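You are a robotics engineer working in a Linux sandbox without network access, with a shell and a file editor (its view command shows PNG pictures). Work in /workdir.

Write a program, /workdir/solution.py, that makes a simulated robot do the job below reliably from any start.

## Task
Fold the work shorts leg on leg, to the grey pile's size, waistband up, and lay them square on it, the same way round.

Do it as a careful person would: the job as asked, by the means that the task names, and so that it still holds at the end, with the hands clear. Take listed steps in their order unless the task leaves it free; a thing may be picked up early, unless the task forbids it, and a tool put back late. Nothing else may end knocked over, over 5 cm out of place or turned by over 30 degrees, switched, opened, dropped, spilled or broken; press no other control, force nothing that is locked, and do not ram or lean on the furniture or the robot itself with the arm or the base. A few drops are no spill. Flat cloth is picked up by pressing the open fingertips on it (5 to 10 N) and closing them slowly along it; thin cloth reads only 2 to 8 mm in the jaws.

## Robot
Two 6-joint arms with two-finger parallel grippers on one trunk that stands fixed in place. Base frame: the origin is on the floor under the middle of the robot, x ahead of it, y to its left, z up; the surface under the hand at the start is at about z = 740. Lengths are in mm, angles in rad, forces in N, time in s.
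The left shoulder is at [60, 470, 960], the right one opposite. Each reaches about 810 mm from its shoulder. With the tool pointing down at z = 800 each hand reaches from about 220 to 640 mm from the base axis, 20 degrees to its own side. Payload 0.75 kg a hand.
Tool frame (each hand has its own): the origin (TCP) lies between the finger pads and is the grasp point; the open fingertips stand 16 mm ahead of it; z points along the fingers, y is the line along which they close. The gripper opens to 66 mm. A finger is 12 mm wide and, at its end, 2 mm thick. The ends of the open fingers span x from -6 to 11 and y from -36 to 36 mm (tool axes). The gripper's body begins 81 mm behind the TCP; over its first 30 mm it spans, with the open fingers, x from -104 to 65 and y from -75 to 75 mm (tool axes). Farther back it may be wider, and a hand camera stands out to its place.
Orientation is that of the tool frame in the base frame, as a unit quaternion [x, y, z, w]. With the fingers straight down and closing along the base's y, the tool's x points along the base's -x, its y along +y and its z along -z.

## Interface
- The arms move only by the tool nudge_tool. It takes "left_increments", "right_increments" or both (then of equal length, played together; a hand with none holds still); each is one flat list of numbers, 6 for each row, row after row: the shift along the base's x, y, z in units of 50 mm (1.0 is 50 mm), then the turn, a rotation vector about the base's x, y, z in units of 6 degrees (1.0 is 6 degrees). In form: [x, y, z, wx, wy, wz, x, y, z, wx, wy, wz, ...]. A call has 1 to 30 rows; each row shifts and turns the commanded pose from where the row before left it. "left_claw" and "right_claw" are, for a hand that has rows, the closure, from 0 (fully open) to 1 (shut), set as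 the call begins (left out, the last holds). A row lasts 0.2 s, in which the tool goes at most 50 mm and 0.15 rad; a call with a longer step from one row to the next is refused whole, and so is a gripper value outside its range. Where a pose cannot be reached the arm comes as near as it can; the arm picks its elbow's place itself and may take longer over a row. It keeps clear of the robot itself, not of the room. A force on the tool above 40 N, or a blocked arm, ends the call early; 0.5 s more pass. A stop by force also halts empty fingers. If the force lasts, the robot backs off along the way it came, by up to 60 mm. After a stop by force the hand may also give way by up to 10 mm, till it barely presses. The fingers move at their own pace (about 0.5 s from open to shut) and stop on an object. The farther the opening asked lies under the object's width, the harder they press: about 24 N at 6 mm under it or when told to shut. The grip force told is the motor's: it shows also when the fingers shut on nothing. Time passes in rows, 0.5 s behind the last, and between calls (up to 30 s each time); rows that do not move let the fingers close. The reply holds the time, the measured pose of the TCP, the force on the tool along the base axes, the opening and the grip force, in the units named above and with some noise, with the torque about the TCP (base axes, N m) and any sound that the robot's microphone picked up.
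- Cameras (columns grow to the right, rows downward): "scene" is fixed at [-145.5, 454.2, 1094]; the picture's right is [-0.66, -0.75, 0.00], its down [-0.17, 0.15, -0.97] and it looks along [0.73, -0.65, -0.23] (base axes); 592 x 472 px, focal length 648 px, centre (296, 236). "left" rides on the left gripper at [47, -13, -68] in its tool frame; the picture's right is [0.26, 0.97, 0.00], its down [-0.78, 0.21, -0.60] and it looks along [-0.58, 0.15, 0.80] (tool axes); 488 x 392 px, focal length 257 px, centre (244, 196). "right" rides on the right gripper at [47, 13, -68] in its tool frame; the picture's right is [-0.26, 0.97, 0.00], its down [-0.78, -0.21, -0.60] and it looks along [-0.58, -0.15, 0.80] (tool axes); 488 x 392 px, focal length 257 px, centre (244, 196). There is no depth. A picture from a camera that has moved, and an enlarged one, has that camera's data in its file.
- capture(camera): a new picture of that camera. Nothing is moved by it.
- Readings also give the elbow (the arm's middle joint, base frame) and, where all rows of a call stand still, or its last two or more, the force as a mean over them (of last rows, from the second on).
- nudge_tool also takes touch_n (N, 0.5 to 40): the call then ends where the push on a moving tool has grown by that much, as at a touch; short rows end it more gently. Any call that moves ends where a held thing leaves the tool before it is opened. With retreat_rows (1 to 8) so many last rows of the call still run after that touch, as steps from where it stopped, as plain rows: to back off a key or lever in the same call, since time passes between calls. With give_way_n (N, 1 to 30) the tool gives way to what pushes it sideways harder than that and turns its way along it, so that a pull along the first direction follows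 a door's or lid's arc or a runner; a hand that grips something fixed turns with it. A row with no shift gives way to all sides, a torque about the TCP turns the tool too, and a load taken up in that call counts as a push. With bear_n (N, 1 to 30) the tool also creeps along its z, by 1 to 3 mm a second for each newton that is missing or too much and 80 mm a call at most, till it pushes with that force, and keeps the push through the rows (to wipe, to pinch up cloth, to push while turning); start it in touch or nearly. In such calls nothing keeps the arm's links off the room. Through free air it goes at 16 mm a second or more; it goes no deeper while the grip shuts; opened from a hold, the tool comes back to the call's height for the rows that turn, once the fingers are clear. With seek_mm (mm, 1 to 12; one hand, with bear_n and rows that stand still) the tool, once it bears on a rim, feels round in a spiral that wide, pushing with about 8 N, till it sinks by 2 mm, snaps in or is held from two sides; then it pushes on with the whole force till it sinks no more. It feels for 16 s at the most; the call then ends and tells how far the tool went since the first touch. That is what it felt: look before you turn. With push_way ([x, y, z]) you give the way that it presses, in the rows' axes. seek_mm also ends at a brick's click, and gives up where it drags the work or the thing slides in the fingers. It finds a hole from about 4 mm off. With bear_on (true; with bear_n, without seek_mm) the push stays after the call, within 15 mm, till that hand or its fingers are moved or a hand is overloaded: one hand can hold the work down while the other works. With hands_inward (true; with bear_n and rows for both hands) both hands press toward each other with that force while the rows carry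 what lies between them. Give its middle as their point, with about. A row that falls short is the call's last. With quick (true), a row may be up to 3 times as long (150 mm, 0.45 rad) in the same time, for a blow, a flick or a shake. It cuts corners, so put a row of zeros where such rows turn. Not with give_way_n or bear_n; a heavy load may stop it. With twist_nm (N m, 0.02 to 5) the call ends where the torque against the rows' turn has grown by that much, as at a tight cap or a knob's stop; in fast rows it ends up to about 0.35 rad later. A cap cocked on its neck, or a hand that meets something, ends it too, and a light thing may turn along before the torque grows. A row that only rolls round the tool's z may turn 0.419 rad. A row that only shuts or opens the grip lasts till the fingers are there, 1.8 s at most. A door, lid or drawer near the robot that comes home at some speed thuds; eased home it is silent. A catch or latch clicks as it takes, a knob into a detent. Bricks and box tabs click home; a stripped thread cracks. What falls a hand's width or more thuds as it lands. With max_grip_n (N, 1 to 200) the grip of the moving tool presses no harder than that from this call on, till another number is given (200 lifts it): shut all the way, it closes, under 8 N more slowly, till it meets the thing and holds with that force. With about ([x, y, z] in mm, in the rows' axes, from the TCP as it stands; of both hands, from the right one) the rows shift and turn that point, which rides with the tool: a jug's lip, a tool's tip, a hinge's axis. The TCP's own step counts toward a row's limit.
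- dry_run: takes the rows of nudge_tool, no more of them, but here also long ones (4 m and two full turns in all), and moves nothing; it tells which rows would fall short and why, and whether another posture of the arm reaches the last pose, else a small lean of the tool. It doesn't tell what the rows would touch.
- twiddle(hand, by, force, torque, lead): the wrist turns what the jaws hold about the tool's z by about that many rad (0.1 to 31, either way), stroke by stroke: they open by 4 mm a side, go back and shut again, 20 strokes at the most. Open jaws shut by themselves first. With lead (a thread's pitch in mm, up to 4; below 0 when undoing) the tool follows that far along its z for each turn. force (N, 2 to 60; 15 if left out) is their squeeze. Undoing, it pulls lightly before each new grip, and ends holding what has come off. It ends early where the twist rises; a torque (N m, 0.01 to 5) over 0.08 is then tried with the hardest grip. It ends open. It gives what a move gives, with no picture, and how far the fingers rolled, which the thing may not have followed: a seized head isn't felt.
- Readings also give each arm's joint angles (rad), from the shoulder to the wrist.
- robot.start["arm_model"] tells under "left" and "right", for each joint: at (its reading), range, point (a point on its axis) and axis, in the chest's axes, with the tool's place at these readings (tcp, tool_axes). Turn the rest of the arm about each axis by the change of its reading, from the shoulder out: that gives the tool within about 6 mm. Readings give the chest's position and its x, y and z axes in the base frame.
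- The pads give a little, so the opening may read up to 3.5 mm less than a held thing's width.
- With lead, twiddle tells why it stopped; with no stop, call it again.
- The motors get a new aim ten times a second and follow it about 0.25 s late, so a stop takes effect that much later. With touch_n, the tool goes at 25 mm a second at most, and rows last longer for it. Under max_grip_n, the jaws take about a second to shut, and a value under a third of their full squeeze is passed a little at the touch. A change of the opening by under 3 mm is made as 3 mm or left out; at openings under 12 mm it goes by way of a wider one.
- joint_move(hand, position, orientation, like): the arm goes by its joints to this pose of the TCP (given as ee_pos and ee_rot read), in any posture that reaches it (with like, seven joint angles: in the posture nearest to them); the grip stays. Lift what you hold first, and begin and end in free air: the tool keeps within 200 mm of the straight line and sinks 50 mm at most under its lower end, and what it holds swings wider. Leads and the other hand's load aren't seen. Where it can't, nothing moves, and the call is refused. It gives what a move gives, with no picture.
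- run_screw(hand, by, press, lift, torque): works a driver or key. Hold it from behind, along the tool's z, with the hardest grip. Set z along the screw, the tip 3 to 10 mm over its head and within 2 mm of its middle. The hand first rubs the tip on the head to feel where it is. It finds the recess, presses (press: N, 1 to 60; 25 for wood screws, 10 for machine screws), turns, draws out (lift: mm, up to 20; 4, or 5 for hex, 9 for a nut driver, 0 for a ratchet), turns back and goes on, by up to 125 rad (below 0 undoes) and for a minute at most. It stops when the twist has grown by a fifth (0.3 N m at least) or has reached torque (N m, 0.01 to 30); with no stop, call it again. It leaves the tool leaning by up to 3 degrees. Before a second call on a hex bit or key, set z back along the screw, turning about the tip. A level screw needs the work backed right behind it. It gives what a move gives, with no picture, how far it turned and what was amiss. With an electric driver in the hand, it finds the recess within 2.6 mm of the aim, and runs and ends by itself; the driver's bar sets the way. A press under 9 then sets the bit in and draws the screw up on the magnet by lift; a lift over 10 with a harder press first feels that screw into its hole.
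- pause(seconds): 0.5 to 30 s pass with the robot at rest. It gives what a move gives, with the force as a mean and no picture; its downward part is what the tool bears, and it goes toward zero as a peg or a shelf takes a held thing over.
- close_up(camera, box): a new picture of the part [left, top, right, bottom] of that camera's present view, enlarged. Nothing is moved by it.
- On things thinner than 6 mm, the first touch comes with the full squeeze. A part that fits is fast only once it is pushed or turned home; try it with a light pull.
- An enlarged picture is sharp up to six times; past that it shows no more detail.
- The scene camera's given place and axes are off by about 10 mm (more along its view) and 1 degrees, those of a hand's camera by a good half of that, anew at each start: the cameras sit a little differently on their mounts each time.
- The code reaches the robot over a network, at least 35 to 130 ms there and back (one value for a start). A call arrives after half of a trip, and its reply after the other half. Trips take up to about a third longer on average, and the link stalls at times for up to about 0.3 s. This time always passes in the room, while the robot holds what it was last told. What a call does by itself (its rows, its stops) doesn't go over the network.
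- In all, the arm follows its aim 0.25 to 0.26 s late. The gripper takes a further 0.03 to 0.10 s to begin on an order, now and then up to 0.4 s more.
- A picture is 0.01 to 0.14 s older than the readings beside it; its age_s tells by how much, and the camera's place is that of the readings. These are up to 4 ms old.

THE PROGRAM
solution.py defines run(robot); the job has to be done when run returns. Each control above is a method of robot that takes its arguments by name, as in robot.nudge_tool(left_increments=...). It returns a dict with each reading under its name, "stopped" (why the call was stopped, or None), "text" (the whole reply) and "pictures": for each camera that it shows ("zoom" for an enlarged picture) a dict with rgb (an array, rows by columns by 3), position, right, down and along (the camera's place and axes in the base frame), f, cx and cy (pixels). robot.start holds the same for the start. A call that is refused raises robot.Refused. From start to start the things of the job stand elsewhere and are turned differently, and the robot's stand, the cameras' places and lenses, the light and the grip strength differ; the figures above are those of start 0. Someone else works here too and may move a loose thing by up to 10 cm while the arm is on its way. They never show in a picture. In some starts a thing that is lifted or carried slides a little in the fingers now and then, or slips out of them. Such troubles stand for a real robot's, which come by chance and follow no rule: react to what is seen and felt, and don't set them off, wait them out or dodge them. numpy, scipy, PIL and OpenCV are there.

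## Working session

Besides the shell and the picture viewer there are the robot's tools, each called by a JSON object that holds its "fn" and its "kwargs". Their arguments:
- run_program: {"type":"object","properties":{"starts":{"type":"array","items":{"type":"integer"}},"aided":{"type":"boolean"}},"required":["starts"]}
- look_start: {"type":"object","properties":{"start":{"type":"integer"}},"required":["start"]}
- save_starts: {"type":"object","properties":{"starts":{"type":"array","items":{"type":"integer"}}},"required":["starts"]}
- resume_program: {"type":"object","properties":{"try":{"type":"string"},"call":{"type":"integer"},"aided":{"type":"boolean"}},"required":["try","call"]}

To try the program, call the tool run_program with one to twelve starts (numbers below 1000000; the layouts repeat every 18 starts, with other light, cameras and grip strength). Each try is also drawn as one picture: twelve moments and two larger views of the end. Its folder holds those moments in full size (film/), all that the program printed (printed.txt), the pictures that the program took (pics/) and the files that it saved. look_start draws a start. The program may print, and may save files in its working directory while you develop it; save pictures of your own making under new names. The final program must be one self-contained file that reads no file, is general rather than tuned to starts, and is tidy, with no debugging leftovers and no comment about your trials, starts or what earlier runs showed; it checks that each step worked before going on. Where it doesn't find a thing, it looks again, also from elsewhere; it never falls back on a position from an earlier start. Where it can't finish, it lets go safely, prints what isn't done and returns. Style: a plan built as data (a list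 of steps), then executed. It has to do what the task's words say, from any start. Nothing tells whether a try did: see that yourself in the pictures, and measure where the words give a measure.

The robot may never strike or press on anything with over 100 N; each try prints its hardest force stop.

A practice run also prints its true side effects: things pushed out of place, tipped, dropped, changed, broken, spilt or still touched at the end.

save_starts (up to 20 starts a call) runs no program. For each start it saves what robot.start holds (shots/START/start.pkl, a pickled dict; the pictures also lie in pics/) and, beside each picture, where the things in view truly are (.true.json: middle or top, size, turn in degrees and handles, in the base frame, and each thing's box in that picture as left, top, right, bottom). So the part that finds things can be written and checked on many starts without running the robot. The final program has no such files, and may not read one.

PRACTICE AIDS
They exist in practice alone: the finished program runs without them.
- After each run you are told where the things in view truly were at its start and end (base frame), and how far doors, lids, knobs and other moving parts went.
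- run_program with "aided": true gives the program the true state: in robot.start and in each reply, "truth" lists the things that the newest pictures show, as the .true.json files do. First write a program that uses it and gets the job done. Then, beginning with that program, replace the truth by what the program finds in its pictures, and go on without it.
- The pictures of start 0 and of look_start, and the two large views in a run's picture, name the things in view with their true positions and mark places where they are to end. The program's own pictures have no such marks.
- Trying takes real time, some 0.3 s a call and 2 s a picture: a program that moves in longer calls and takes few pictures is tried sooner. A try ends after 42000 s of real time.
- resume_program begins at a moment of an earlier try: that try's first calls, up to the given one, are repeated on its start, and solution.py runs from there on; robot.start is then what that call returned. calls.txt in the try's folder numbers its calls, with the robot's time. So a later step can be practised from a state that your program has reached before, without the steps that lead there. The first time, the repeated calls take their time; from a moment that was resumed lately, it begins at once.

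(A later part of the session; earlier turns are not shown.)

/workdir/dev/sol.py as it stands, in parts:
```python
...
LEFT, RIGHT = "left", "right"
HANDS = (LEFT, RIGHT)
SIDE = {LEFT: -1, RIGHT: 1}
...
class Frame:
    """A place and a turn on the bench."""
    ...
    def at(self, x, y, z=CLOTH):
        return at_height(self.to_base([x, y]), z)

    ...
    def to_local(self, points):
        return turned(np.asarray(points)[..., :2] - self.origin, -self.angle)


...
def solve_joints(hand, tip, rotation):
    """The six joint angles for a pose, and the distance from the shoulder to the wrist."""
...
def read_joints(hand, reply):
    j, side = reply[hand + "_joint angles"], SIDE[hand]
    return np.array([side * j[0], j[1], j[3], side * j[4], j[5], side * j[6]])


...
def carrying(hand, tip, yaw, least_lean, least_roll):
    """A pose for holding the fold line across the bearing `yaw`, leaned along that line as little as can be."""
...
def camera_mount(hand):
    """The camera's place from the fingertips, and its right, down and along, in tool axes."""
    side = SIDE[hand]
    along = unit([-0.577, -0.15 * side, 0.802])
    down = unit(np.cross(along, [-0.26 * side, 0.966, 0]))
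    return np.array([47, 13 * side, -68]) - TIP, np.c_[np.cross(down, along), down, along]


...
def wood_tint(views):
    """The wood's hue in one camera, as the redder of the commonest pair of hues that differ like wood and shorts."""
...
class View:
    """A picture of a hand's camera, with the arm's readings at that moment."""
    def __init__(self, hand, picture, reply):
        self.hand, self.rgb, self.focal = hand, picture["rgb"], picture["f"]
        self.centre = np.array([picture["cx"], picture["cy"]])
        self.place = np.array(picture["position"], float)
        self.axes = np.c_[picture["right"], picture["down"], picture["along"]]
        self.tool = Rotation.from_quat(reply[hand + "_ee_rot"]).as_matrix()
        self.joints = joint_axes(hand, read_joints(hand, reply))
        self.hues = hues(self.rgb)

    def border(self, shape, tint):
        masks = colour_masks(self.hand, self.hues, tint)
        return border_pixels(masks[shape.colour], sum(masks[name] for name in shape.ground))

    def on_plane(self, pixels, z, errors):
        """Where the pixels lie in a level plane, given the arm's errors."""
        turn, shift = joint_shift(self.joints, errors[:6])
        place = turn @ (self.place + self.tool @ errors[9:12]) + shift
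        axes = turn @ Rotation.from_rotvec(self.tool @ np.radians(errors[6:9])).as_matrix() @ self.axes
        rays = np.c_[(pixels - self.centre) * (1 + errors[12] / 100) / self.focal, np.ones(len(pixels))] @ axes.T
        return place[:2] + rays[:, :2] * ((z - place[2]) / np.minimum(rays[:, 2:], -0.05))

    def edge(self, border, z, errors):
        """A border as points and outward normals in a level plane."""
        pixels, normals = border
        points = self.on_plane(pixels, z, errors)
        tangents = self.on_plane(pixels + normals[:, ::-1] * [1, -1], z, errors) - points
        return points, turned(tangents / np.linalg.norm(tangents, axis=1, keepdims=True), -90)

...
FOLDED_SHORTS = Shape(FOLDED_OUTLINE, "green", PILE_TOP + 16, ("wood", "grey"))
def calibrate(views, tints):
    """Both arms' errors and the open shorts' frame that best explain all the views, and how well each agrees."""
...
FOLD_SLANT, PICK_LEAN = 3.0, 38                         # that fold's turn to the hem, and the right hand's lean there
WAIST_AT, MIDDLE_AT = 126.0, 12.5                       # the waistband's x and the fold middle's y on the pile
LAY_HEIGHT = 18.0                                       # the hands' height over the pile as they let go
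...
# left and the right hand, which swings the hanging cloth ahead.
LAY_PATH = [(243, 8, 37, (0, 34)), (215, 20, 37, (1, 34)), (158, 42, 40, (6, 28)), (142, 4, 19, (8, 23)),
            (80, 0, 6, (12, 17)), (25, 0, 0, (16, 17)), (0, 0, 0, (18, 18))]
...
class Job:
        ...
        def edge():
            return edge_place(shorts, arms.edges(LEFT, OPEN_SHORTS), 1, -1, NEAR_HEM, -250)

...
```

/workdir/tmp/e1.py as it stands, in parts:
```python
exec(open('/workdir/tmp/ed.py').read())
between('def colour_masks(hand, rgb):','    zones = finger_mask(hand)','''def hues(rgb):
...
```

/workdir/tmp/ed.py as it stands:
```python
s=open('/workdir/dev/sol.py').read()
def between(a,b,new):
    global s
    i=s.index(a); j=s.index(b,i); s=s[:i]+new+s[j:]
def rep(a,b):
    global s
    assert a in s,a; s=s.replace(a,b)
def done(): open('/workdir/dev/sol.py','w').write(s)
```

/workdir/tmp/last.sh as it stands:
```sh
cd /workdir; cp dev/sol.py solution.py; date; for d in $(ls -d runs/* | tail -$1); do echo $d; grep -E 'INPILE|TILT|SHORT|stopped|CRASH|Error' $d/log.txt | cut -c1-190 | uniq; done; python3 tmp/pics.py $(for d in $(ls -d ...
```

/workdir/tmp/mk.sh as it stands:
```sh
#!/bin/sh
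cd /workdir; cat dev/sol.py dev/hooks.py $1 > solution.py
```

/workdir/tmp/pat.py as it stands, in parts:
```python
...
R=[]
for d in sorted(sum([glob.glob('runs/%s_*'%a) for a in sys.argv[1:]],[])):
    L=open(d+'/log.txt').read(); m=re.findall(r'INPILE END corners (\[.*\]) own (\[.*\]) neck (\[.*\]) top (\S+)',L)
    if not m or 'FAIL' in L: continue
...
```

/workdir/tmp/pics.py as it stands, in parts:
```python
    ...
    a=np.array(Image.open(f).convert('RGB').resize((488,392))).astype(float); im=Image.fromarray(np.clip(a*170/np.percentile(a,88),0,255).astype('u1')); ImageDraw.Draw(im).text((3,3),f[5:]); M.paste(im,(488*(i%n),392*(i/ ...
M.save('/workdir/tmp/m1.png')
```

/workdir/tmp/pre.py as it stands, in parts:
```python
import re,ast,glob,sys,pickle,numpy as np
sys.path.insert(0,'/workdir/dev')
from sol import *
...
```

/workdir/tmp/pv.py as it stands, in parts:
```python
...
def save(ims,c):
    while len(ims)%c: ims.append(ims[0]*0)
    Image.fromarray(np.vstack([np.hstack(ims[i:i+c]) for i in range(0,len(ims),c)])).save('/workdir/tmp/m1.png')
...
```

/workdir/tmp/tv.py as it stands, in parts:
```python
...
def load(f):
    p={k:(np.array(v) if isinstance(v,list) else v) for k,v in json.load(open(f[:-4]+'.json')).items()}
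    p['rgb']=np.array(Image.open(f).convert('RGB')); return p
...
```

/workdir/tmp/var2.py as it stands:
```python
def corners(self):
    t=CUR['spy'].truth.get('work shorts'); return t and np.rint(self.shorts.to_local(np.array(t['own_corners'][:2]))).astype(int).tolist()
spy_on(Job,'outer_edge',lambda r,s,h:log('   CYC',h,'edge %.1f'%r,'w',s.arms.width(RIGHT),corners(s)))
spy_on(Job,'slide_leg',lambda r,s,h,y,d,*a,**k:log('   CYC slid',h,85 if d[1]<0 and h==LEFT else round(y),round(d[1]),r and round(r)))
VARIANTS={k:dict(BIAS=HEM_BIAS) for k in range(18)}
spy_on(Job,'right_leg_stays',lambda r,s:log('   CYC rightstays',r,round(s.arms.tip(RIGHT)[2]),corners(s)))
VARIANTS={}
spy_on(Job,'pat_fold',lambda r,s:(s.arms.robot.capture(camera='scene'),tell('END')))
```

View /workdir/runs/110_start385/film.png

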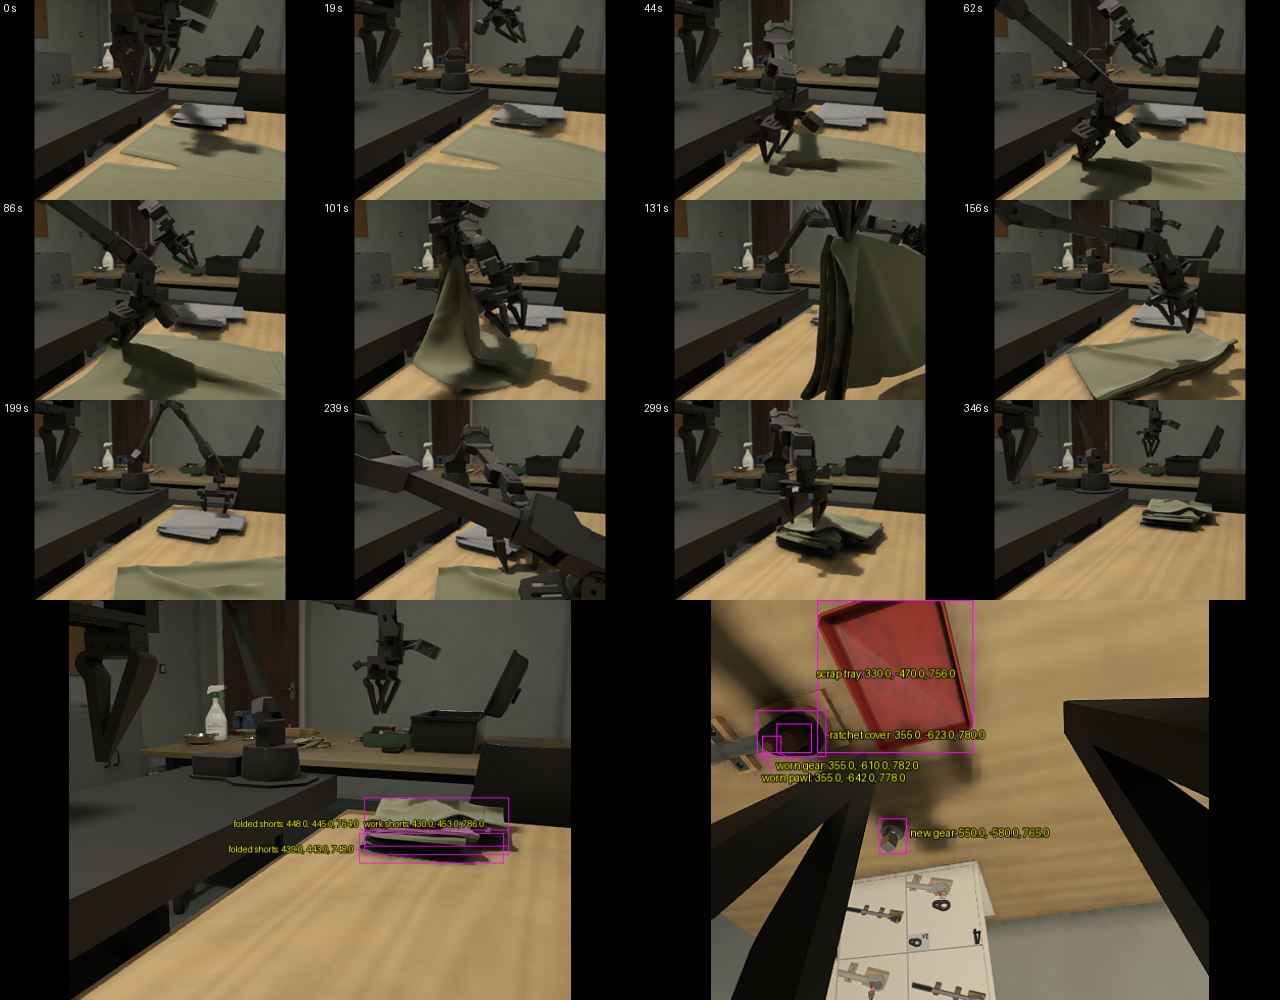

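```bash
cd /workdir && cat > tmp/meas.py <<'EOF'
import sys,glob,json,re,ast; sys.path.insert(0,'/workdir/dev')
from sol import *
from PIL import Image
def view(f):
    hand='left' if 'left' in f else 'right'
    p=json.load(open(f[:-3]+'json')); p['rgb']=np.array(Image.open(f).convert('RGB'))
    off,m=camera_mount(hand); R=Rotation.from_matrix(np.c_[p['right'],p['down'],p['along']]@m.T)
    q=solve_joints(hand,np.array(p['position'])-R.apply(off),R)[0]; s=SIDE[hand]
    return View(hand,p,{hand+'_ee_rot':R.as_quat(),hand+'_joint angles':[s*q[0],q[1],0,q[2],s*q[3],q[4],s*q[5]]})
def measure(d,P,truth):
    fs=[f for f in sorted(glob.glob(d+'/pics/*.png')) if 'scene' not in f and '/000_' not in f]
    V=[view(f) for f in fs[:10]]; T={h:wood_tint([v for v in V if v.hand==h]) for h in HANDS}
    E=calibrate(V,T)[0][LEFT]; v=view(fs[-1])
    b=v.border(FOLDED_SHORTS,T[LEFT]); pts=P.to_local(v.edge(b,786,E)[0]); pts=pts[(abs(pts)<200).all(1)]
    pix=np.array([[100,80],[400,80],[400,300],[100,300.]]); L=P.to_local(v.on_plane(pix,786,E))
    toim=lambda L:np.c_[220-L[:,1],200-L[:,0]]
    H=cv2.getPerspectiveTransform((pix-.5).astype('f4'),toim(L).astype('f4'))
    im=cv2.warpPerspective(v.rgb,H,(440,400))
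    for hx,hy,c in((154,173,(255,0,0)),(114,133,(0,0,255))): cv2.rectangle(im,(220-hy,200-hx),(220+hy,200+hx),c,1)
    for p in toim(np.array(truth)): cv2.circle(im,tuple(int(x) for x in p),3,(255,255,255),-1)
    cv2.putText(im,d.split('start')[1],(4,16),0,.6,(255,255,255),2)
    lo,hi=np.percentile(pts,1,axis=0),np.percentile(pts,99,axis=0)
    return im,np.array([lo[0],hi[0],lo[1],hi[1]])
run=sys.argv[1]; ims=[]; D=[]
if len(sys.argv)>2:
    for l in open(sys.argv[2]):
        a,c,n,p,h=[np.array(x.split(),float) for x in l.split('|')]; P=Frame(p[0],p[1],p[2]+90)
        t=P.to_local(np.r_[c.reshape(4,2),[n[:2]]]); im,e=measure('runs/%s_start%d'%(run,a[0]),P,t); ims.append(im)
        print(int(a[0]),'seen x %.0f..%.0f y %.0f..%.0f'%tuple(e),'| true xmax %.0f ymin %.0f neck y %.0f'%(t[:,0].max(),t[:,1].min(),t[4,1]))
else:
    for d in sorted(glob.glob('runs/%s_*'%run)):
        L=open(d+'/log.txt').read(); m=re.findall(r'INPILE END corners (\[.*\]) own (\[.*\]) neck (\[.*\]) top',L)[-1]
        p=ast.literal_eval(re.findall(r'TRUTH.*piles (\[.*\])',L)[-1])[0]
        t=np.vstack([np.array(ast.literal_eval(x),float) for x in m]); im,e=measure(d,Frame(*p),t); ims.append(im)
        tr=np.array([t[:,0].min(),t[:,0].max(),t[:,1].min(),t[:,1].max()]); D.append(e-tr); print(d[-4:],tr,(e-tr).round())
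    print(np.mean(D,0).round(1),np.std(D,0).round(1))
ims+=[ims[0]*0]*(-len(ims)%3)
Image.fromarray(np.vstack([np.hstack(ims[i:i+3]) for i in range(0,len(ims),3)])).save('tmp/m3.png')
EOF
python3 tmp/meas.py 109 && python3 tmp/meas.py 110 tmp/un110.txt
```

```text
1262 [-128.  143. -148.  154.] [ 4. -2. -1.  8.]
1263 [-125.  141. -135.  153.] [ 0. 10.  1.  3.]
1265 [-132.  146. -156.  162.] [ 1. -8.  5. 34.]
1267 [-136.  138. -153.  151.] [ 7. 22. -2. 24.]
1268 [-129.  139. -150.  155.] [-6.  6.  7.  5.]
1270 [-130.  148. -158.  175.] [ 0.  2.  9. 18.]
1272 [-146.  137. -169.  146.] [ 8. 14.  5. 49.]
1273 [-126.  131. -153.  150.] [ 2. 21. -4. -6.]
1274 [-125.  149. -153.  154.] [ 3.  6.  0. 12.]
1275 [-133.  144. -166.  154.] [-9. -3. 11.  8.]
1276 [-127.  147. -153.  169.] [-4.  6. -0. -2.]
1279 [-132.  130. -150.  160.] [-14.  26.   5.  37.]
[-0.5  8.3  3.  15.9] [ 6.3 10.2  4.6 16.4]
378 seen x -132..145 y -143..169 | true xmax 136 ymin -149 neck y 159
379 seen x -160..177 y -148..196 | true xmax 128 ymin -154 neck y 134
380 seen x -130..151 y -151..153 | true xmax 132 ymin -151 neck y 127
382 seen x -136..141 y -161..180 | true xmax 130 ymin -164 neck y 145
384 seen x -160..176 y -145..182 | true xmax 126 ymin -161 neck y 140
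385 seen x -129..155 y -158..161 | true xmax 136 ymin -158 neck y 120
387 seen x -144..151 y -153..199 | true xmax 139 ymin -156 neck y 136
388 seen x -146..140 y -138..159 | true xmax 140 ymin -148 neck y 135
389 seen x -138..148 y -157..183 | true xmax 132 ymin -160 neck y 144
390 seen x -141..140 y -150..157 | true xmax 129 ymin -152 neck y 149
393 seen x -142..124 y -141..174 | true xmax 124 ymin -151 neck y 154
395 seen x -138..139 y -161..195 | true xmax 121 ymin -160 neck y 149
```

View /workdir/tmp/m3.png

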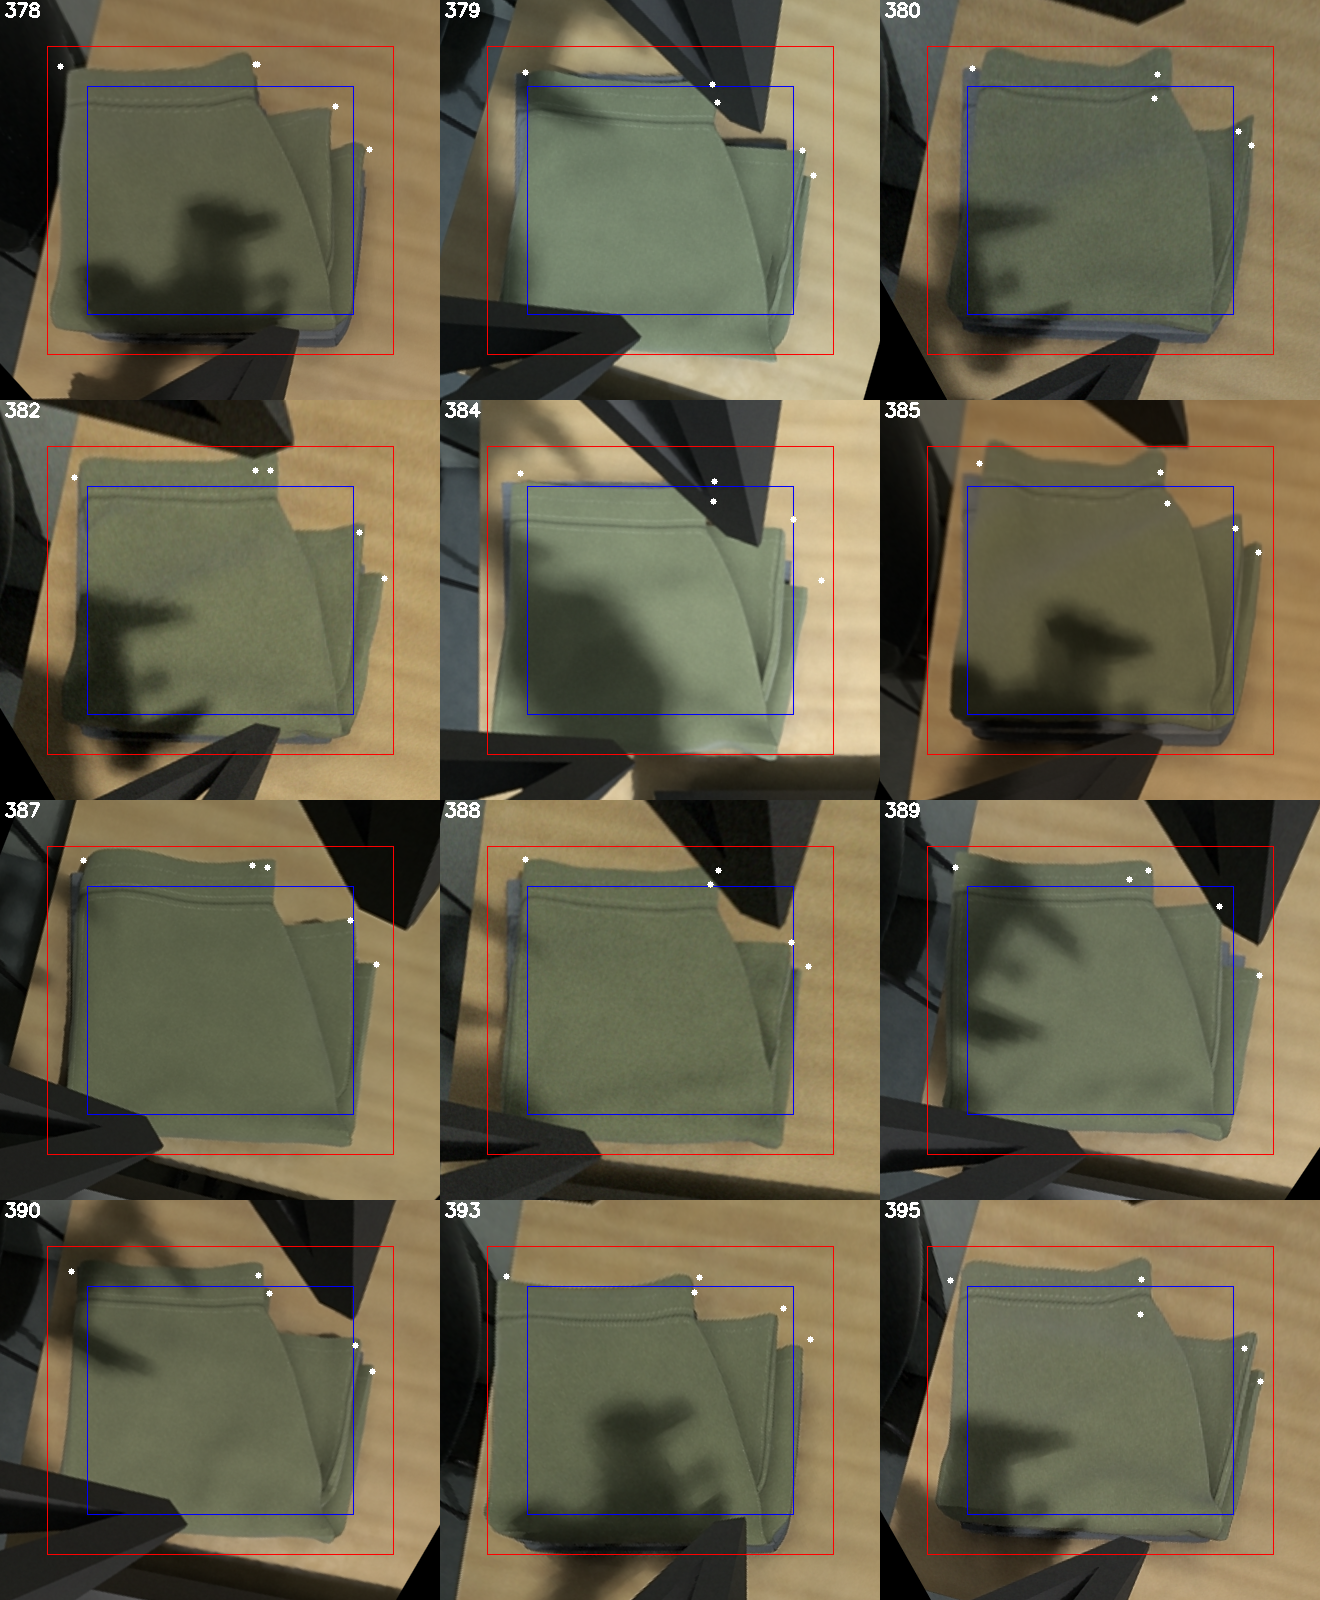

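```bash
cd /workdir && cat > tmp/side.py <<'EOF'
import sys,glob,numpy as np,cv2
from PIL import Image
ims=[]
for d in sorted(sum([glob.glob('runs/%s_*'%a) for a in sys.argv[1:]],[])):
    im=np.array(Image.open(sorted(glob.glob(d+'/film/*.png'))[-1]).convert('RGB'))
    f=np.array(Image.open(d+'/film.png').convert('RGB'))[600:,69:571].astype(int)
    m=(f[...,0]>200)&(f[...,2]>200)&(f[...,1]<80); r,c=np.nonzero(m); s=im.shape[1]/502
    if not len(r): continue
    cx,cy=np.median(c)*s,np.median(r)*s; w=(np.ptp(c)*s/2+14); w=min(w,150*s)
    M=np.array([[220/w,0,220-cx*220/w],[0,220/w,110-cy*220/w]])
    o=cv2.warpAffine(im,M,(440,220),flags=cv2.INTER_CUBIC); o=(255*(o/255.)**.7).astype('u1'); cv2.putText(o,d.split('start')[1],(4,16),0,.6,(255,255,255),2); ims.append(o)
ims+=[ims[0]*0]*(-len(ims)%3)
Image.fromarray(np.vstack([np.hstack(ims[i:i+3]) for i in range(0,len(ims),3)])).save('tmp/m1.png')
EOF
python3 tmp/side.py 109 110
```

```text
(no output)
```

View /workdir/tmp/m1.png

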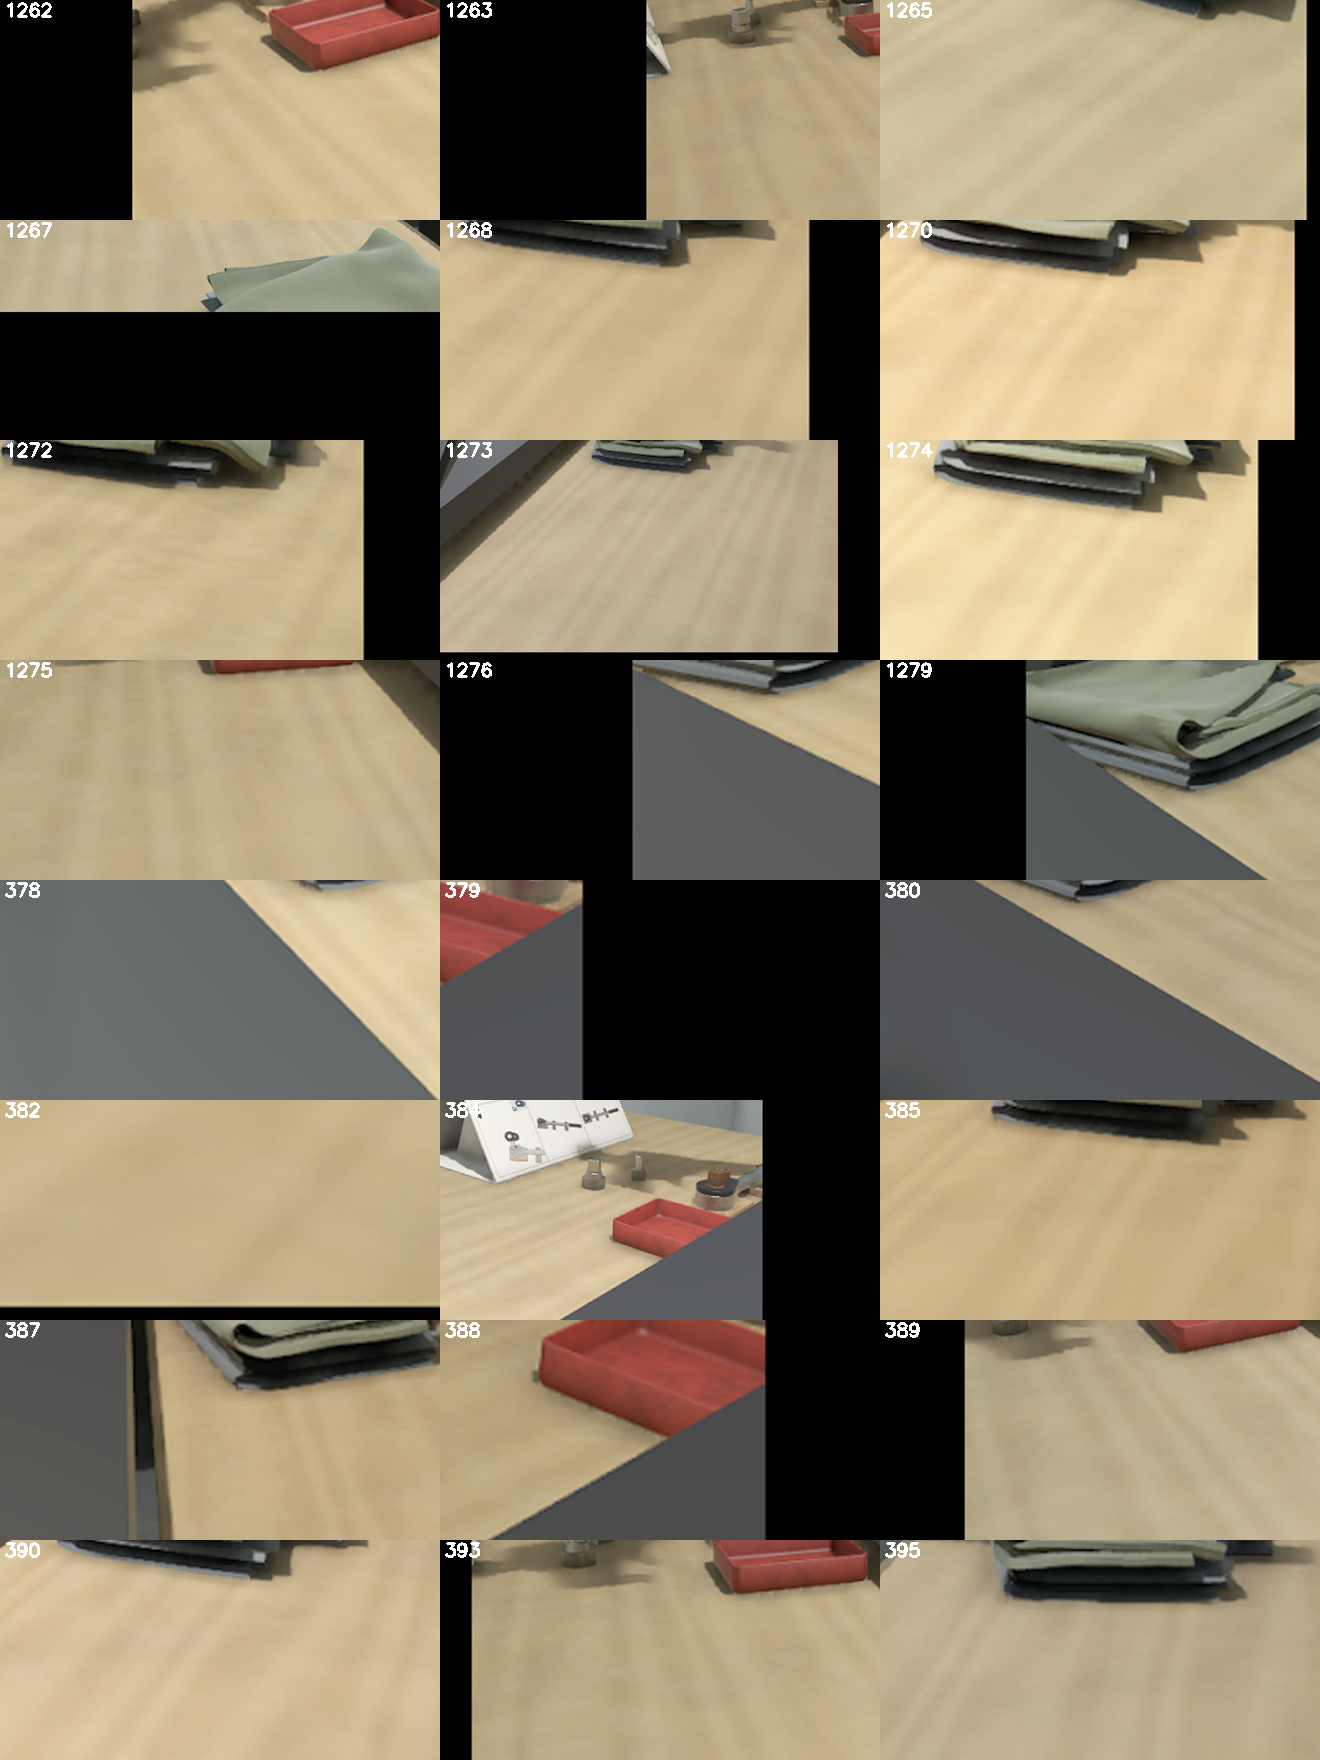

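```bash
cd /workdir && cat > tmp/side.py <<'EOF'
import sys,glob,json,re,ast,os,numpy as np,cv2
from PIL import Image
ims=[]
for a in sys.argv[1:]:
  T={}
  if os.path.exists('tmp/un%s.txt'%a): T={l.split()[0]:[float(x) for x in l.split('|')[3].split()] for l in open('tmp/un%s.txt'%a)}
  for d in sorted(glob.glob('runs/%s_*'%a)):
    n=d.split('start')[1]; p=T.get(n) or ast.literal_eval(re.findall(r'TRUTH.*piles (\[.*\])',open(d+'/log.txt').read())[-1])[0]
    im=np.array(Image.open(sorted(glob.glob(d+'/film/*.png'))[-1]).convert('RGB')); j=json.load(open(d+'/pics/000_scene.json')); s=im.shape[1]/592
    r=(np.array([p[0],p[1],780])-j['position'])@np.c_[j['right'],j['down'],j['along']]; cx,cy=(np.array([296,236])+j['f']*r[:2]/r[2])*s; w=j['f']*s*230/r[2]
    if not(20<cx<im.shape[1]-20 and cy<im.shape[0]-10 and r[2]>0): continue
    M=np.array([[220/w,0,220-cx*220/w],[0,220/w,100-cy*220/w]])
    o=cv2.warpAffine(im,M,(440,200),flags=cv2.INTER_CUBIC); o=(255*(o/255.)**.8).astype('u1'); cv2.putText(o,n,(4,16),0,.6,(255,255,255),2); ims.append(o)
ims+=[ims[0]*0]*(-len(ims)%3)
Image.fromarray(np.vstack([np.hstack(ims[i:i+3]) for i in range(0,len(ims),3)])).save('tmp/m1.png')
EOF
python3 tmp/side.py 109 110
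```

```text
(no output)
```

View /workdir/tmp/m1.png

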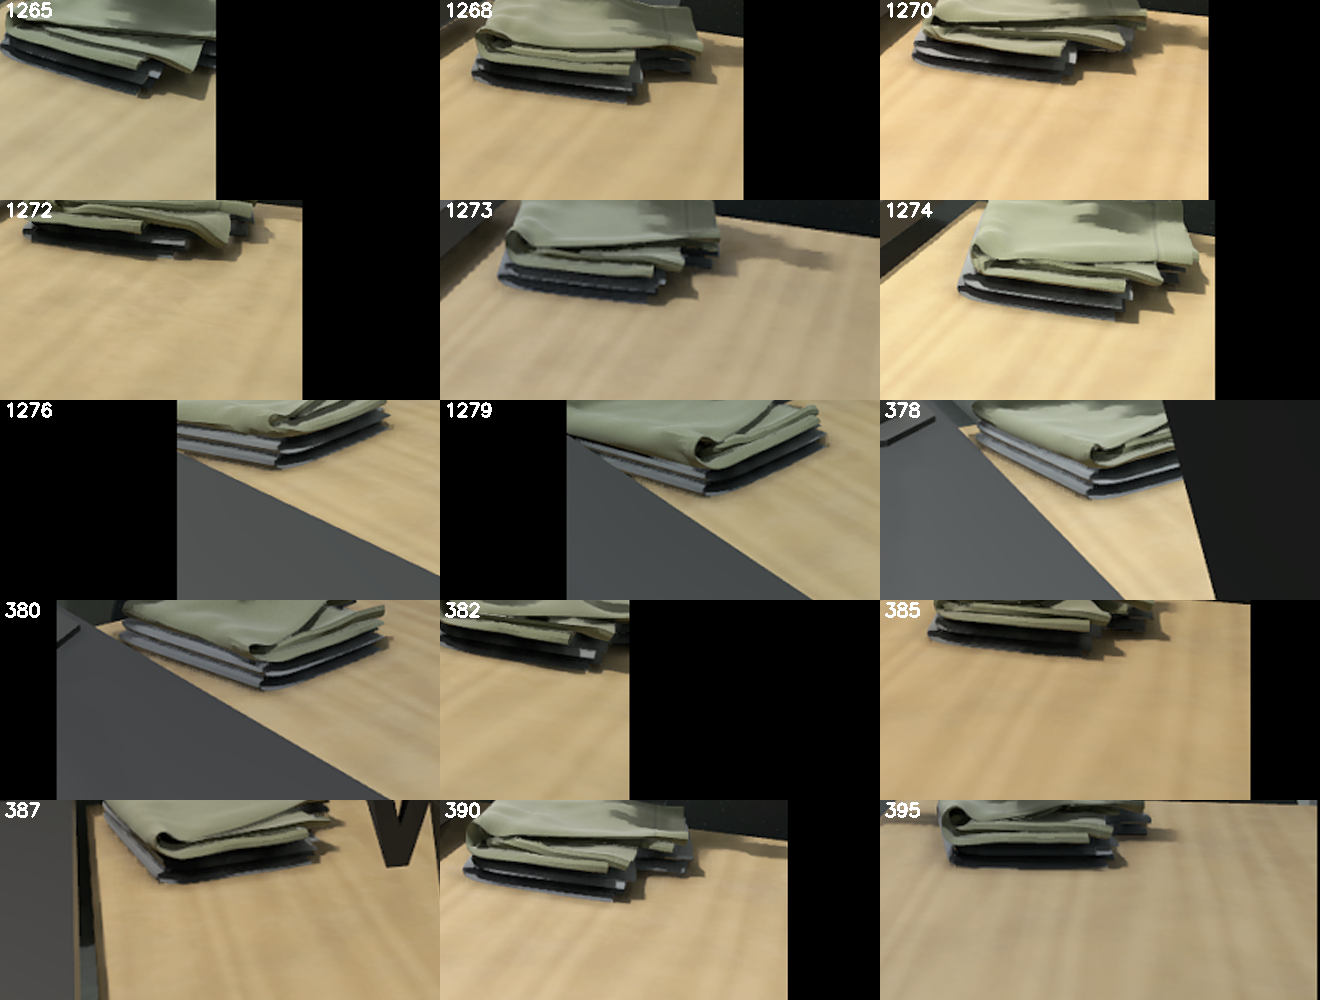

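```bash
cd /workdir && cat > tmp/curl.py <<'EOF'
import re,ast,glob,sys,numpy as np
for a in sys.argv[1:]:
  R=[]
  for d in sorted(glob.glob('runs/%s_*'%a)):
    L=open(d+'/log.txt').read(); m=re.findall(r'INPILE (END|the shorts) corners (\[.*\]) own (\[.*\]) neck (\[.*\]) top (\S+)',L)
    if not m or m[-1][0]!='END' or 'FAIL' in L: continue
    c,o,n=[np.array(ast.literal_eval(x),float) for x in m[-1][1:4]]
    h=[x for x in m if x[0]!='END']; ho,hn=[np.array(ast.literal_eval(x),float) for x in h[-1][2:4]] if h else (o*np.nan,n*np.nan)
    op=re.findall(r'open (\S+)',L)[-1]
    print(a,d[-3:],'hang lo',ho[2],'up',ho[3],'neck',hn,'| end lo',o[2],'up',o[3],'neck',n,op,m[-1][4]); R.append([o[2,0],o[3,0],*n])
  print(np.mean(R,0).round(),np.std(R,0).round())
EOF
python3 tmp/curl.py 072 097 109 | sed 's/\. */ /g; s/  */ /g'; grep -n "TRUTH the shorts" -A12 runs/109_start1279/log.txt | tail -13 | cut -c1-230
```

```text
072 246 hang lo [154 -78 ] up [185 -58 ] neck [170 118 ] | end lo [123 -47 ] up [134 -26 ] neck [128 152 ] 0 31 821 0
072 247 hang lo [164 -35 ] up [198 -67 ] neck [198 128 ] | end lo [141 -5 ] up [139 -37 ] neck [133 157 ] 0 31 812 0
072 248 hang lo [150 -47 ] up [198 -71 ] neck [185 124 ] | end lo [136 -33 ] up [135 -54 ] neck [142 143 ] 0 31 805 0
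072 249 hang lo [151 -57 ] up [195 -80 ] neck [205 114 ] | end lo [137 -29 ] up [149 -40 ] neck [144 155 ] 0 32 805 0
072 250 hang lo [142 -42 ] up [190 -73 ] neck [176 122 ] | end lo [125 -40 ] up [129 -60 ] neck [143 136 ] 0 31 820 0
072 251 hang lo [152 -72 ] up [232 -63 ] neck [198 113 ] | end lo [143 -43 ] up [130 -17 ] neck [140 154 ] 0 32 821 0
072 252 hang lo [143 -50 ] up [190 -75 ] neck [183 118 ] | end lo [126 -45 ] up [136 -61 ] neck [144 132 ] 0 3 813 0
072 254 hang lo [150 -63 ] up [192 -69 ] neck [176 125 ] | end lo [138 -43 ] up [145 -45 ] neck [142 145 ] 0 31 810 0
072 257 hang lo [157 -23 ] up [200 -54 ] neck [208 137 ] | end lo [140 -8 ] up [133 -35 ] neck [131 159 ] 0 31 808 0
072 258 hang lo [148 -65 ] up [193 -72 ] neck [173 123 ] | end lo [113 -55 ] up [120 -55 ] neck [127 139 ] 0 3 817 0
072 292 hang lo [160 -62 ] up [192 -75 ] neck [189 121 ] | end lo [142 -40 ] up [140 -47 ] neck [147 148 ] 0 31 808 0
072 310 hang lo [171 -46 ] up [204 -65 ] neck [206 127 ] | end lo [147 -28 ] up [145 -42 ] neck [143 151 ] 0 31 806 0
[134 136 139 148 ] [10 8 7 8 ]
097 017 hang lo [149 -56 ] up [184 -71 ] neck [206 115 ] | end lo [148 -34 ] up [132 -30 ] neck [142 156 ] 0 31 816 0
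097 018 hang lo [132 -47 ] up [193 -71 ] neck [178 124 ] | end lo [112 -41 ] up [126 -48 ] neck [132 138 ] 0 31 818 0
097 022 hang lo [158 -39 ] up [194 -75 ] neck [208 117 ] | end lo [120 -30 ] up [126 -48 ] neck [138 145 ] 0 32 811 0
097 023 hang lo [143 -66 ] up [197 -84 ] neck [189 108 ] | end lo [105 -54 ] up [120 -63 ] neck [135 128 ] 0 29 813 0
097 024 hang lo [154 -43 ] up [189 -72 ] neck [192 121 ] | end lo [154 -17 ] up [134 -38 ] neck [140 155 ] 0 33 808 0
097 025 hang lo [155 -49 ] up [195 -63 ] neck [195 131 ] | end lo [124 -24 ] up [123 -36 ] neck [123 160 ] 0 31 814 0
097 030 hang lo [153 -58 ] up [190 -48 ] neck [184 133 ] | end lo [135 -42 ] up [138 -26 ] neck [137 156 ] 0 32 818 0
097 033 hang lo [148 -61 ] up [184 -78 ] neck [181 116 ] | end lo [137 -30 ] up [134 -46 ] neck [138 144 ] 0 31 805 0
097 043 hang lo [138 -43 ] up [188 -54 ] neck [187 136 ] | end lo [108 -42 ] up [137 -32 ] neck [134 151 ] 0 31 816 0
097 218 hang lo [156 -64 ] up [191 -61 ] neck [207 120 ] | end lo [115 -27 ] up [118 -11 ] neck [110 172 ] 0 32 809 0
097 236 hang lo [147 -69 ] up [186 -64 ] neck [195 115 ] | end lo [111 -45 ] up [128 -27 ] neck [130 150 ] 0 31 817 0
097 254 hang lo [153 -57 ] up [190 -64 ] neck [173 129 ] | end lo [108 -48 ] up [125 -43 ] neck [134 145 ] 0 3 806 0
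[123 128 133 150 ] [16 6 8 11 ]
109 262 hang lo [165 -59 ] up [201 -79 ] neck [199 116 ] | end lo [143 -30 ] up [135 -41 ] neck [137 153 ] 0 31 803 0
109 263 hang lo [145 -55 ] up [179 -66 ] neck [179 129 ] | end lo [128 -38 ] up [141 -41 ] neck [140 148 ] 0 31 806 0
109 265 hang lo [154 -52 ] up [200 -75 ] neck [207 115 ] | end lo [146 -23 ] up [140 -35 ] neck [139 162 ] 0 32 807 0
109 267 hang lo [143 -54 ] up [192 -86 ] neck [188 110 ] | end lo [119 -44 ] up [132 -49 ] neck [138 138 ] 0 31 814 0
109 268 hang lo [135 -48 ] up [187 -84 ] neck [185 110 ] | end lo [111 -40 ] up [135 -56 ] neck [139 138 ] 0 31 808 0
109 270 hang lo [161 -62 ] up [193 -70 ] neck [200 121 ] | end lo [147 -21 ] up [148 -20 ] neck [138 175 ] 0 32 806 0
109 272 hang lo [165 -82 ] up [199 -57 ] neck [154 112 ] | end lo [126 -55 ] up [137 -25 ] neck [127 132 ] 0 32 813 0
109 273 hang lo [145 -64 ] up [177 -68 ] neck [172 127 ] | end lo [129 -46 ] up [131 -45 ] neck [130 147 ] 0 3 809 0
109 274 hang lo [160 -33 ] up [199 -78 ] neck [214 112 ] | end lo [149 -20 ] up [136 -50 ] neck [144 140 ] 0 32 808 0
109 275 hang lo [143 -66 ] up [184 -72 ] neck [177 119 ] | end lo [138 -42 ] up [141 -43 ] neck [144 149 ] 0 32 810 0
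109 276 hang lo [144 -49 ] up [205 -70 ] neck [202 121 ] | end lo [147 -19 ] up [145 -25 ] neck [141 169 ] 0 33 803 0
109 279 hang lo [136 -33 ] up [179 -74 ] neck [188 118 ] | end lo [107 -35 ] up [129 -45 ] neck [130 148 ] 0 31 809 0
[132 138 137 150 ] [14 5 5 12 ]
223:   TRUTH the shorts [[519, -16, 842], [561, 11, 830], [535, 117, 792], [578, 77, 807]] neck [584.0, 269.0, 813.0] top 1062.0 open 0.09 piles [(398.0, 148.0, 1.0), (394.0, 155.0, 1.0)]
224-   INPILE the shorts corners [[118, -166], [169, -138], [188, 118], [92, 98]] own [[118, -166], [161, -140], [136, -33], [179, -74]] neck [188, 118] top 1062.0
225-#170 t=263 n  l [316.4 267.7 834.6] F=[ 3. -9. -2.] w=6.2 g=32.9 r [321.   67.3 819.7] F=[ 1. 11.  0.] w=6.5 g=18.8 
226-#171 t=264 n  l [295.9 268.3 795.4] F=[ 2. -4.  6.] w=6.2 g=33.0 r [307.2  71.  802.3] F=[1. 6. 5.] w=6.5 g=20.2 
227-#172 t=265 n  l [293.3 268.6 790.3] F=[ 1. -1. 10.] w=6.2 g=33.1 r [299.1  72.5 794.3] F=[-1.  3.  7.] w=6.5 g=19.9 
228-   settled l want [291.9 265.6 790. ] err [1.3 3.  0.3] [ 0.3 -0.4  0.5] r want [297.2  71.9 790. ] err [1.9 0.5 4.3] [ 0.6 -0.3 -0.3]
229-#173 t=267 n left_claw=0.55 l [290.3 270.7 786.5] F=[ 1. -0.  2.] w=29.4 g=0.0 r [298.6  74.4 795.4] F=[-1.  1. -0.] w=29.4 g=0.2  SHORT right hand out of reach, approached as far as the arm can: row 1 (row 1: the arm can't ta
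230-#174 t=270 n  l [258.4 273.2 906.1] F=[ 1. -0. -2.] w=29.4 g=0.0 r [274.3  59.3 892.2] F=[-0.  1. -3.] w=29.4 g=0.0 
231-#175 t=271 n left_claw=0 l [259.2 273.6 907.1] F=[ 1. -0. -2.] w=66.0 g=0.0 r [273.8  59.5 892.8] F=[ 0.  2. -2.] w=65.5 g=0.1 
232-#176 t=273 j  r [ 331.5 -399.5  994.8] F=[4. 1. 1.] w=65.5 g=0.1 
233-   TRUTH END [[443, -1, 777], [462, 23, 789], [505, 116, 773], [528, 108, 788]] neck [523.0, 300.0, 790.0] top 816.0 open 0.3 piles [(398.0, 148.0, 1.0), (394.0, 155.0, 1.0)]
234-   INPILE END corners [[-131, -129], [42, -150], [128, 150], [-125, 150]] own [[42, -150], [62, -126], [106, -34], [129, -42]] neck [128, 150] top 816.0
235-STEP 11 pat_fold after call 177
```

```bash
cd /workdir && cat > tmp/reach2.py <<'EOF'
import re,ast,glob,sys; sys.path.insert(0,'dev')
from sol import *
for d in sorted(glob.glob('runs/109_*')):
    L=open(d+'/log.txt').read(); L1=L[:L.index('pinch_fold_line after')]
    p=Frame(*ast.literal_eval(re.findall(r'LOCATED grey (\(\S+\))',L1)[-1]))
    g,s=[eval(x) for x in re.findall(r'GRIPS (\{.*?\}) (\{.*?\})',L)[-1]]
    out=[]
    for x,z,aside in((152,1033,33),(166,1033,38),(150,1005,38),(174,1033,38)):
        for short in range(0,60,4):
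            r=carrying(RIGHT,p.at(x,12.5+g['right']-aside-short,z),p.angle+s['right'],24,34)
            if r: break
        out.append((short,round(float(np.degrees(np.arccos(-r[1].apply([0,0,1])[2]))))))
    print(d[-3:],p.origin,p.angle,round(g['right']),round(s['right']),out)
EOF
python3 tmp/reach2.py; sed -n 208,222p runs/109_start1279/log.txt | cut -c1-200
```

```text
262 [408. 175.] -9.3 -94 -8 [(0, 53), (0, 52), (0, 51), (0, 54)]
263 [395. 141.] 3.3 -91 -10 [(0, 51), (0, 54), (0, 51), (0, 55)]
265 [407. 139.] 7.4 -93 -24 [(0, 58), (0, 59), (0, 55), (0, 61)]
267 [409. 164.] -6.5 -95 -8 [(0, 51), (0, 53), (0, 51), (0, 54)]
268 [393. 141.] 3.4 -95 -10 [(0, 52), (0, 53), (0, 47), (0, 54)]
270 [392. 135.] 5.6 -93 -10 [(0, 52), (0, 53), (0, 49), (0, 55)]
272 [400. 139.] 6.0 -91 -12 [(0, 54), (0, 56), (0, 51), (0, 58)]
273 [393. 139.] 3.6 -85 -12 [(0, 53), (0, 54), (0, 50), (0, 56)]
274 [405. 150.] -0.6 -91 -8 [(0, 53), (0, 54), (0, 51), (0, 55)]
275 [405. 171.] -9.2 -94 -12 [(0, 52), (0, 52), (0, 49), (0, 53)]
276 [409. 161.] -6.7 -91 -8 [(0, 51), (0, 53), (0, 51), (0, 54)]
279 [394. 154.] 1.6 -97 -12 [(0, 53), (0, 54), (0, 51), (0, 55)]
#157 t=241 n  l [491.8 -73.3 750. ] F=[ 6. -7.  2.] w=6.2 g=33.0 r [ 581.9 -241.5  761.7] F=[ 8.  3. -1.] w=6.8 g=21.2 
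#158 t=242 n  l [496.4 -78.  773.7] F=[ 3. -3. -3.] w=6.2 g=33.4 r [ 589.5 -238.6  786.5] F=[-0. -1. -3.] w=6.5 g=19.8 
#159 t=243 n left_claw=1,max_grip_n=18 l [496.2 -77.8 773.9] F=[ 1. -2. -3.] w=6.8 g=18.5 r [ 590.3 -238.3  788. ] F=[ 0.  1. -3.] w=6.5 g=20.5 
#160 t=244 n left_claw=1,max_grip_n=200 l [496.8 -78.1 775.1] F=[ 7. -6. -3.] w=6.2 g=33.3 r [ 590.5 -238.4  788.9] F=[-0.  2. -3.] w=6.5 g=20.0 
   PICKED [6.2, 6.5]
   GRIPS {'left': np.float64(101.344234193012), 'right': np.float64(-97.344234193012)} {'right': np.float64(-12.0), 'left': np.float64(0.0)}
STEP 10 lay_on_pile after call 160
#161 t=247 n  l [ 500.6  -91.1 1040.1] F=[ 4. -4. -1.] w=6.2 g=32.4 r [ 607.  -244.8 1049. ] F=[ 1.  0. -4.] w=6.5 g=20.2 
#162 t=248 n left_claw=1,max_grip_n=18 l [ 501.5  -91.4 1043.3] F=[ 4. -4. -2.] w=6.8 g=18.4 r [ 607.1 -244.9 1049.7] F=[ 2.  2. -2.] w=6.5 g=20.0 
#163 t=249 n left_claw=1,max_grip_n=200 l [ 501.2  -91.1 1044.1] F=[ 1. -2. -2.] w=6.2 g=32.8 r [ 607.1 -244.9 1050.4] F=[ 2.  1. -2.] w=6.5 g=19.8 
#164 t=253 n  l [ 544.2  235.1 1047.8] F=[ 7. -4.  1.] w=6.2 g=33.6 r [ 539.5   45.  1044.4] F=[-4. -5. -2.] w=6.5 g=18.8 
#165 t=254 n  l [ 541.6  236.4 1034. ] F=[ 7. -6.  1.] w=6.2 g=32.6 r [ 545.6   43.7 1035.3] F=[-2. -0. -2.] w=6.5 g=19.6 
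#166 t=255 n  r [ 547.1   44.5 1030.5] F=[-5. -4. -4.] w=6.5 g=19.6 
   settled l want [ 543.7  239.4 1033. ] err [-1.8 -1.6  0.9] [ 0.1  0.3 -0.8] r want [ 549.1   40.8 1033. ] err [-2.1  3.7 -2.5] [0.  0.3 0.1]
#167 t=257 n  l [ 541.9  237.7 1034.2] F=[ 6. -6.  1.] w=6.2 g=32.2 r [ 547.3   44.6 1030.8] F=[-5. -4. -2.] w=6.5 g=19.3 
```

```bash
cd /workdir && cat > tmp/edit1.py <<'EOF'
exec(open('/workdir/tmp/ed.py').read())
rep("WAIST_AT, MIDDLE_AT = 126.0, 12.5 ","WAIST_AT, MIDDLE_AT = 125.0, 12.5 ")
rep("[(243, 8, 37, (0, 34)), (215, 20, 37, (1, 34)), (158, 42, 40, (6, 28)),",
    "[(243, 28, 38, (0, 34)), (215, 40, 38, (1, 34)), (158, 50, 40, (6, 28)),")
done()
EOF
python3 tmp/edit1.py && tmp/mk.sh tmp/var2.py
```

```text
(no output)
```

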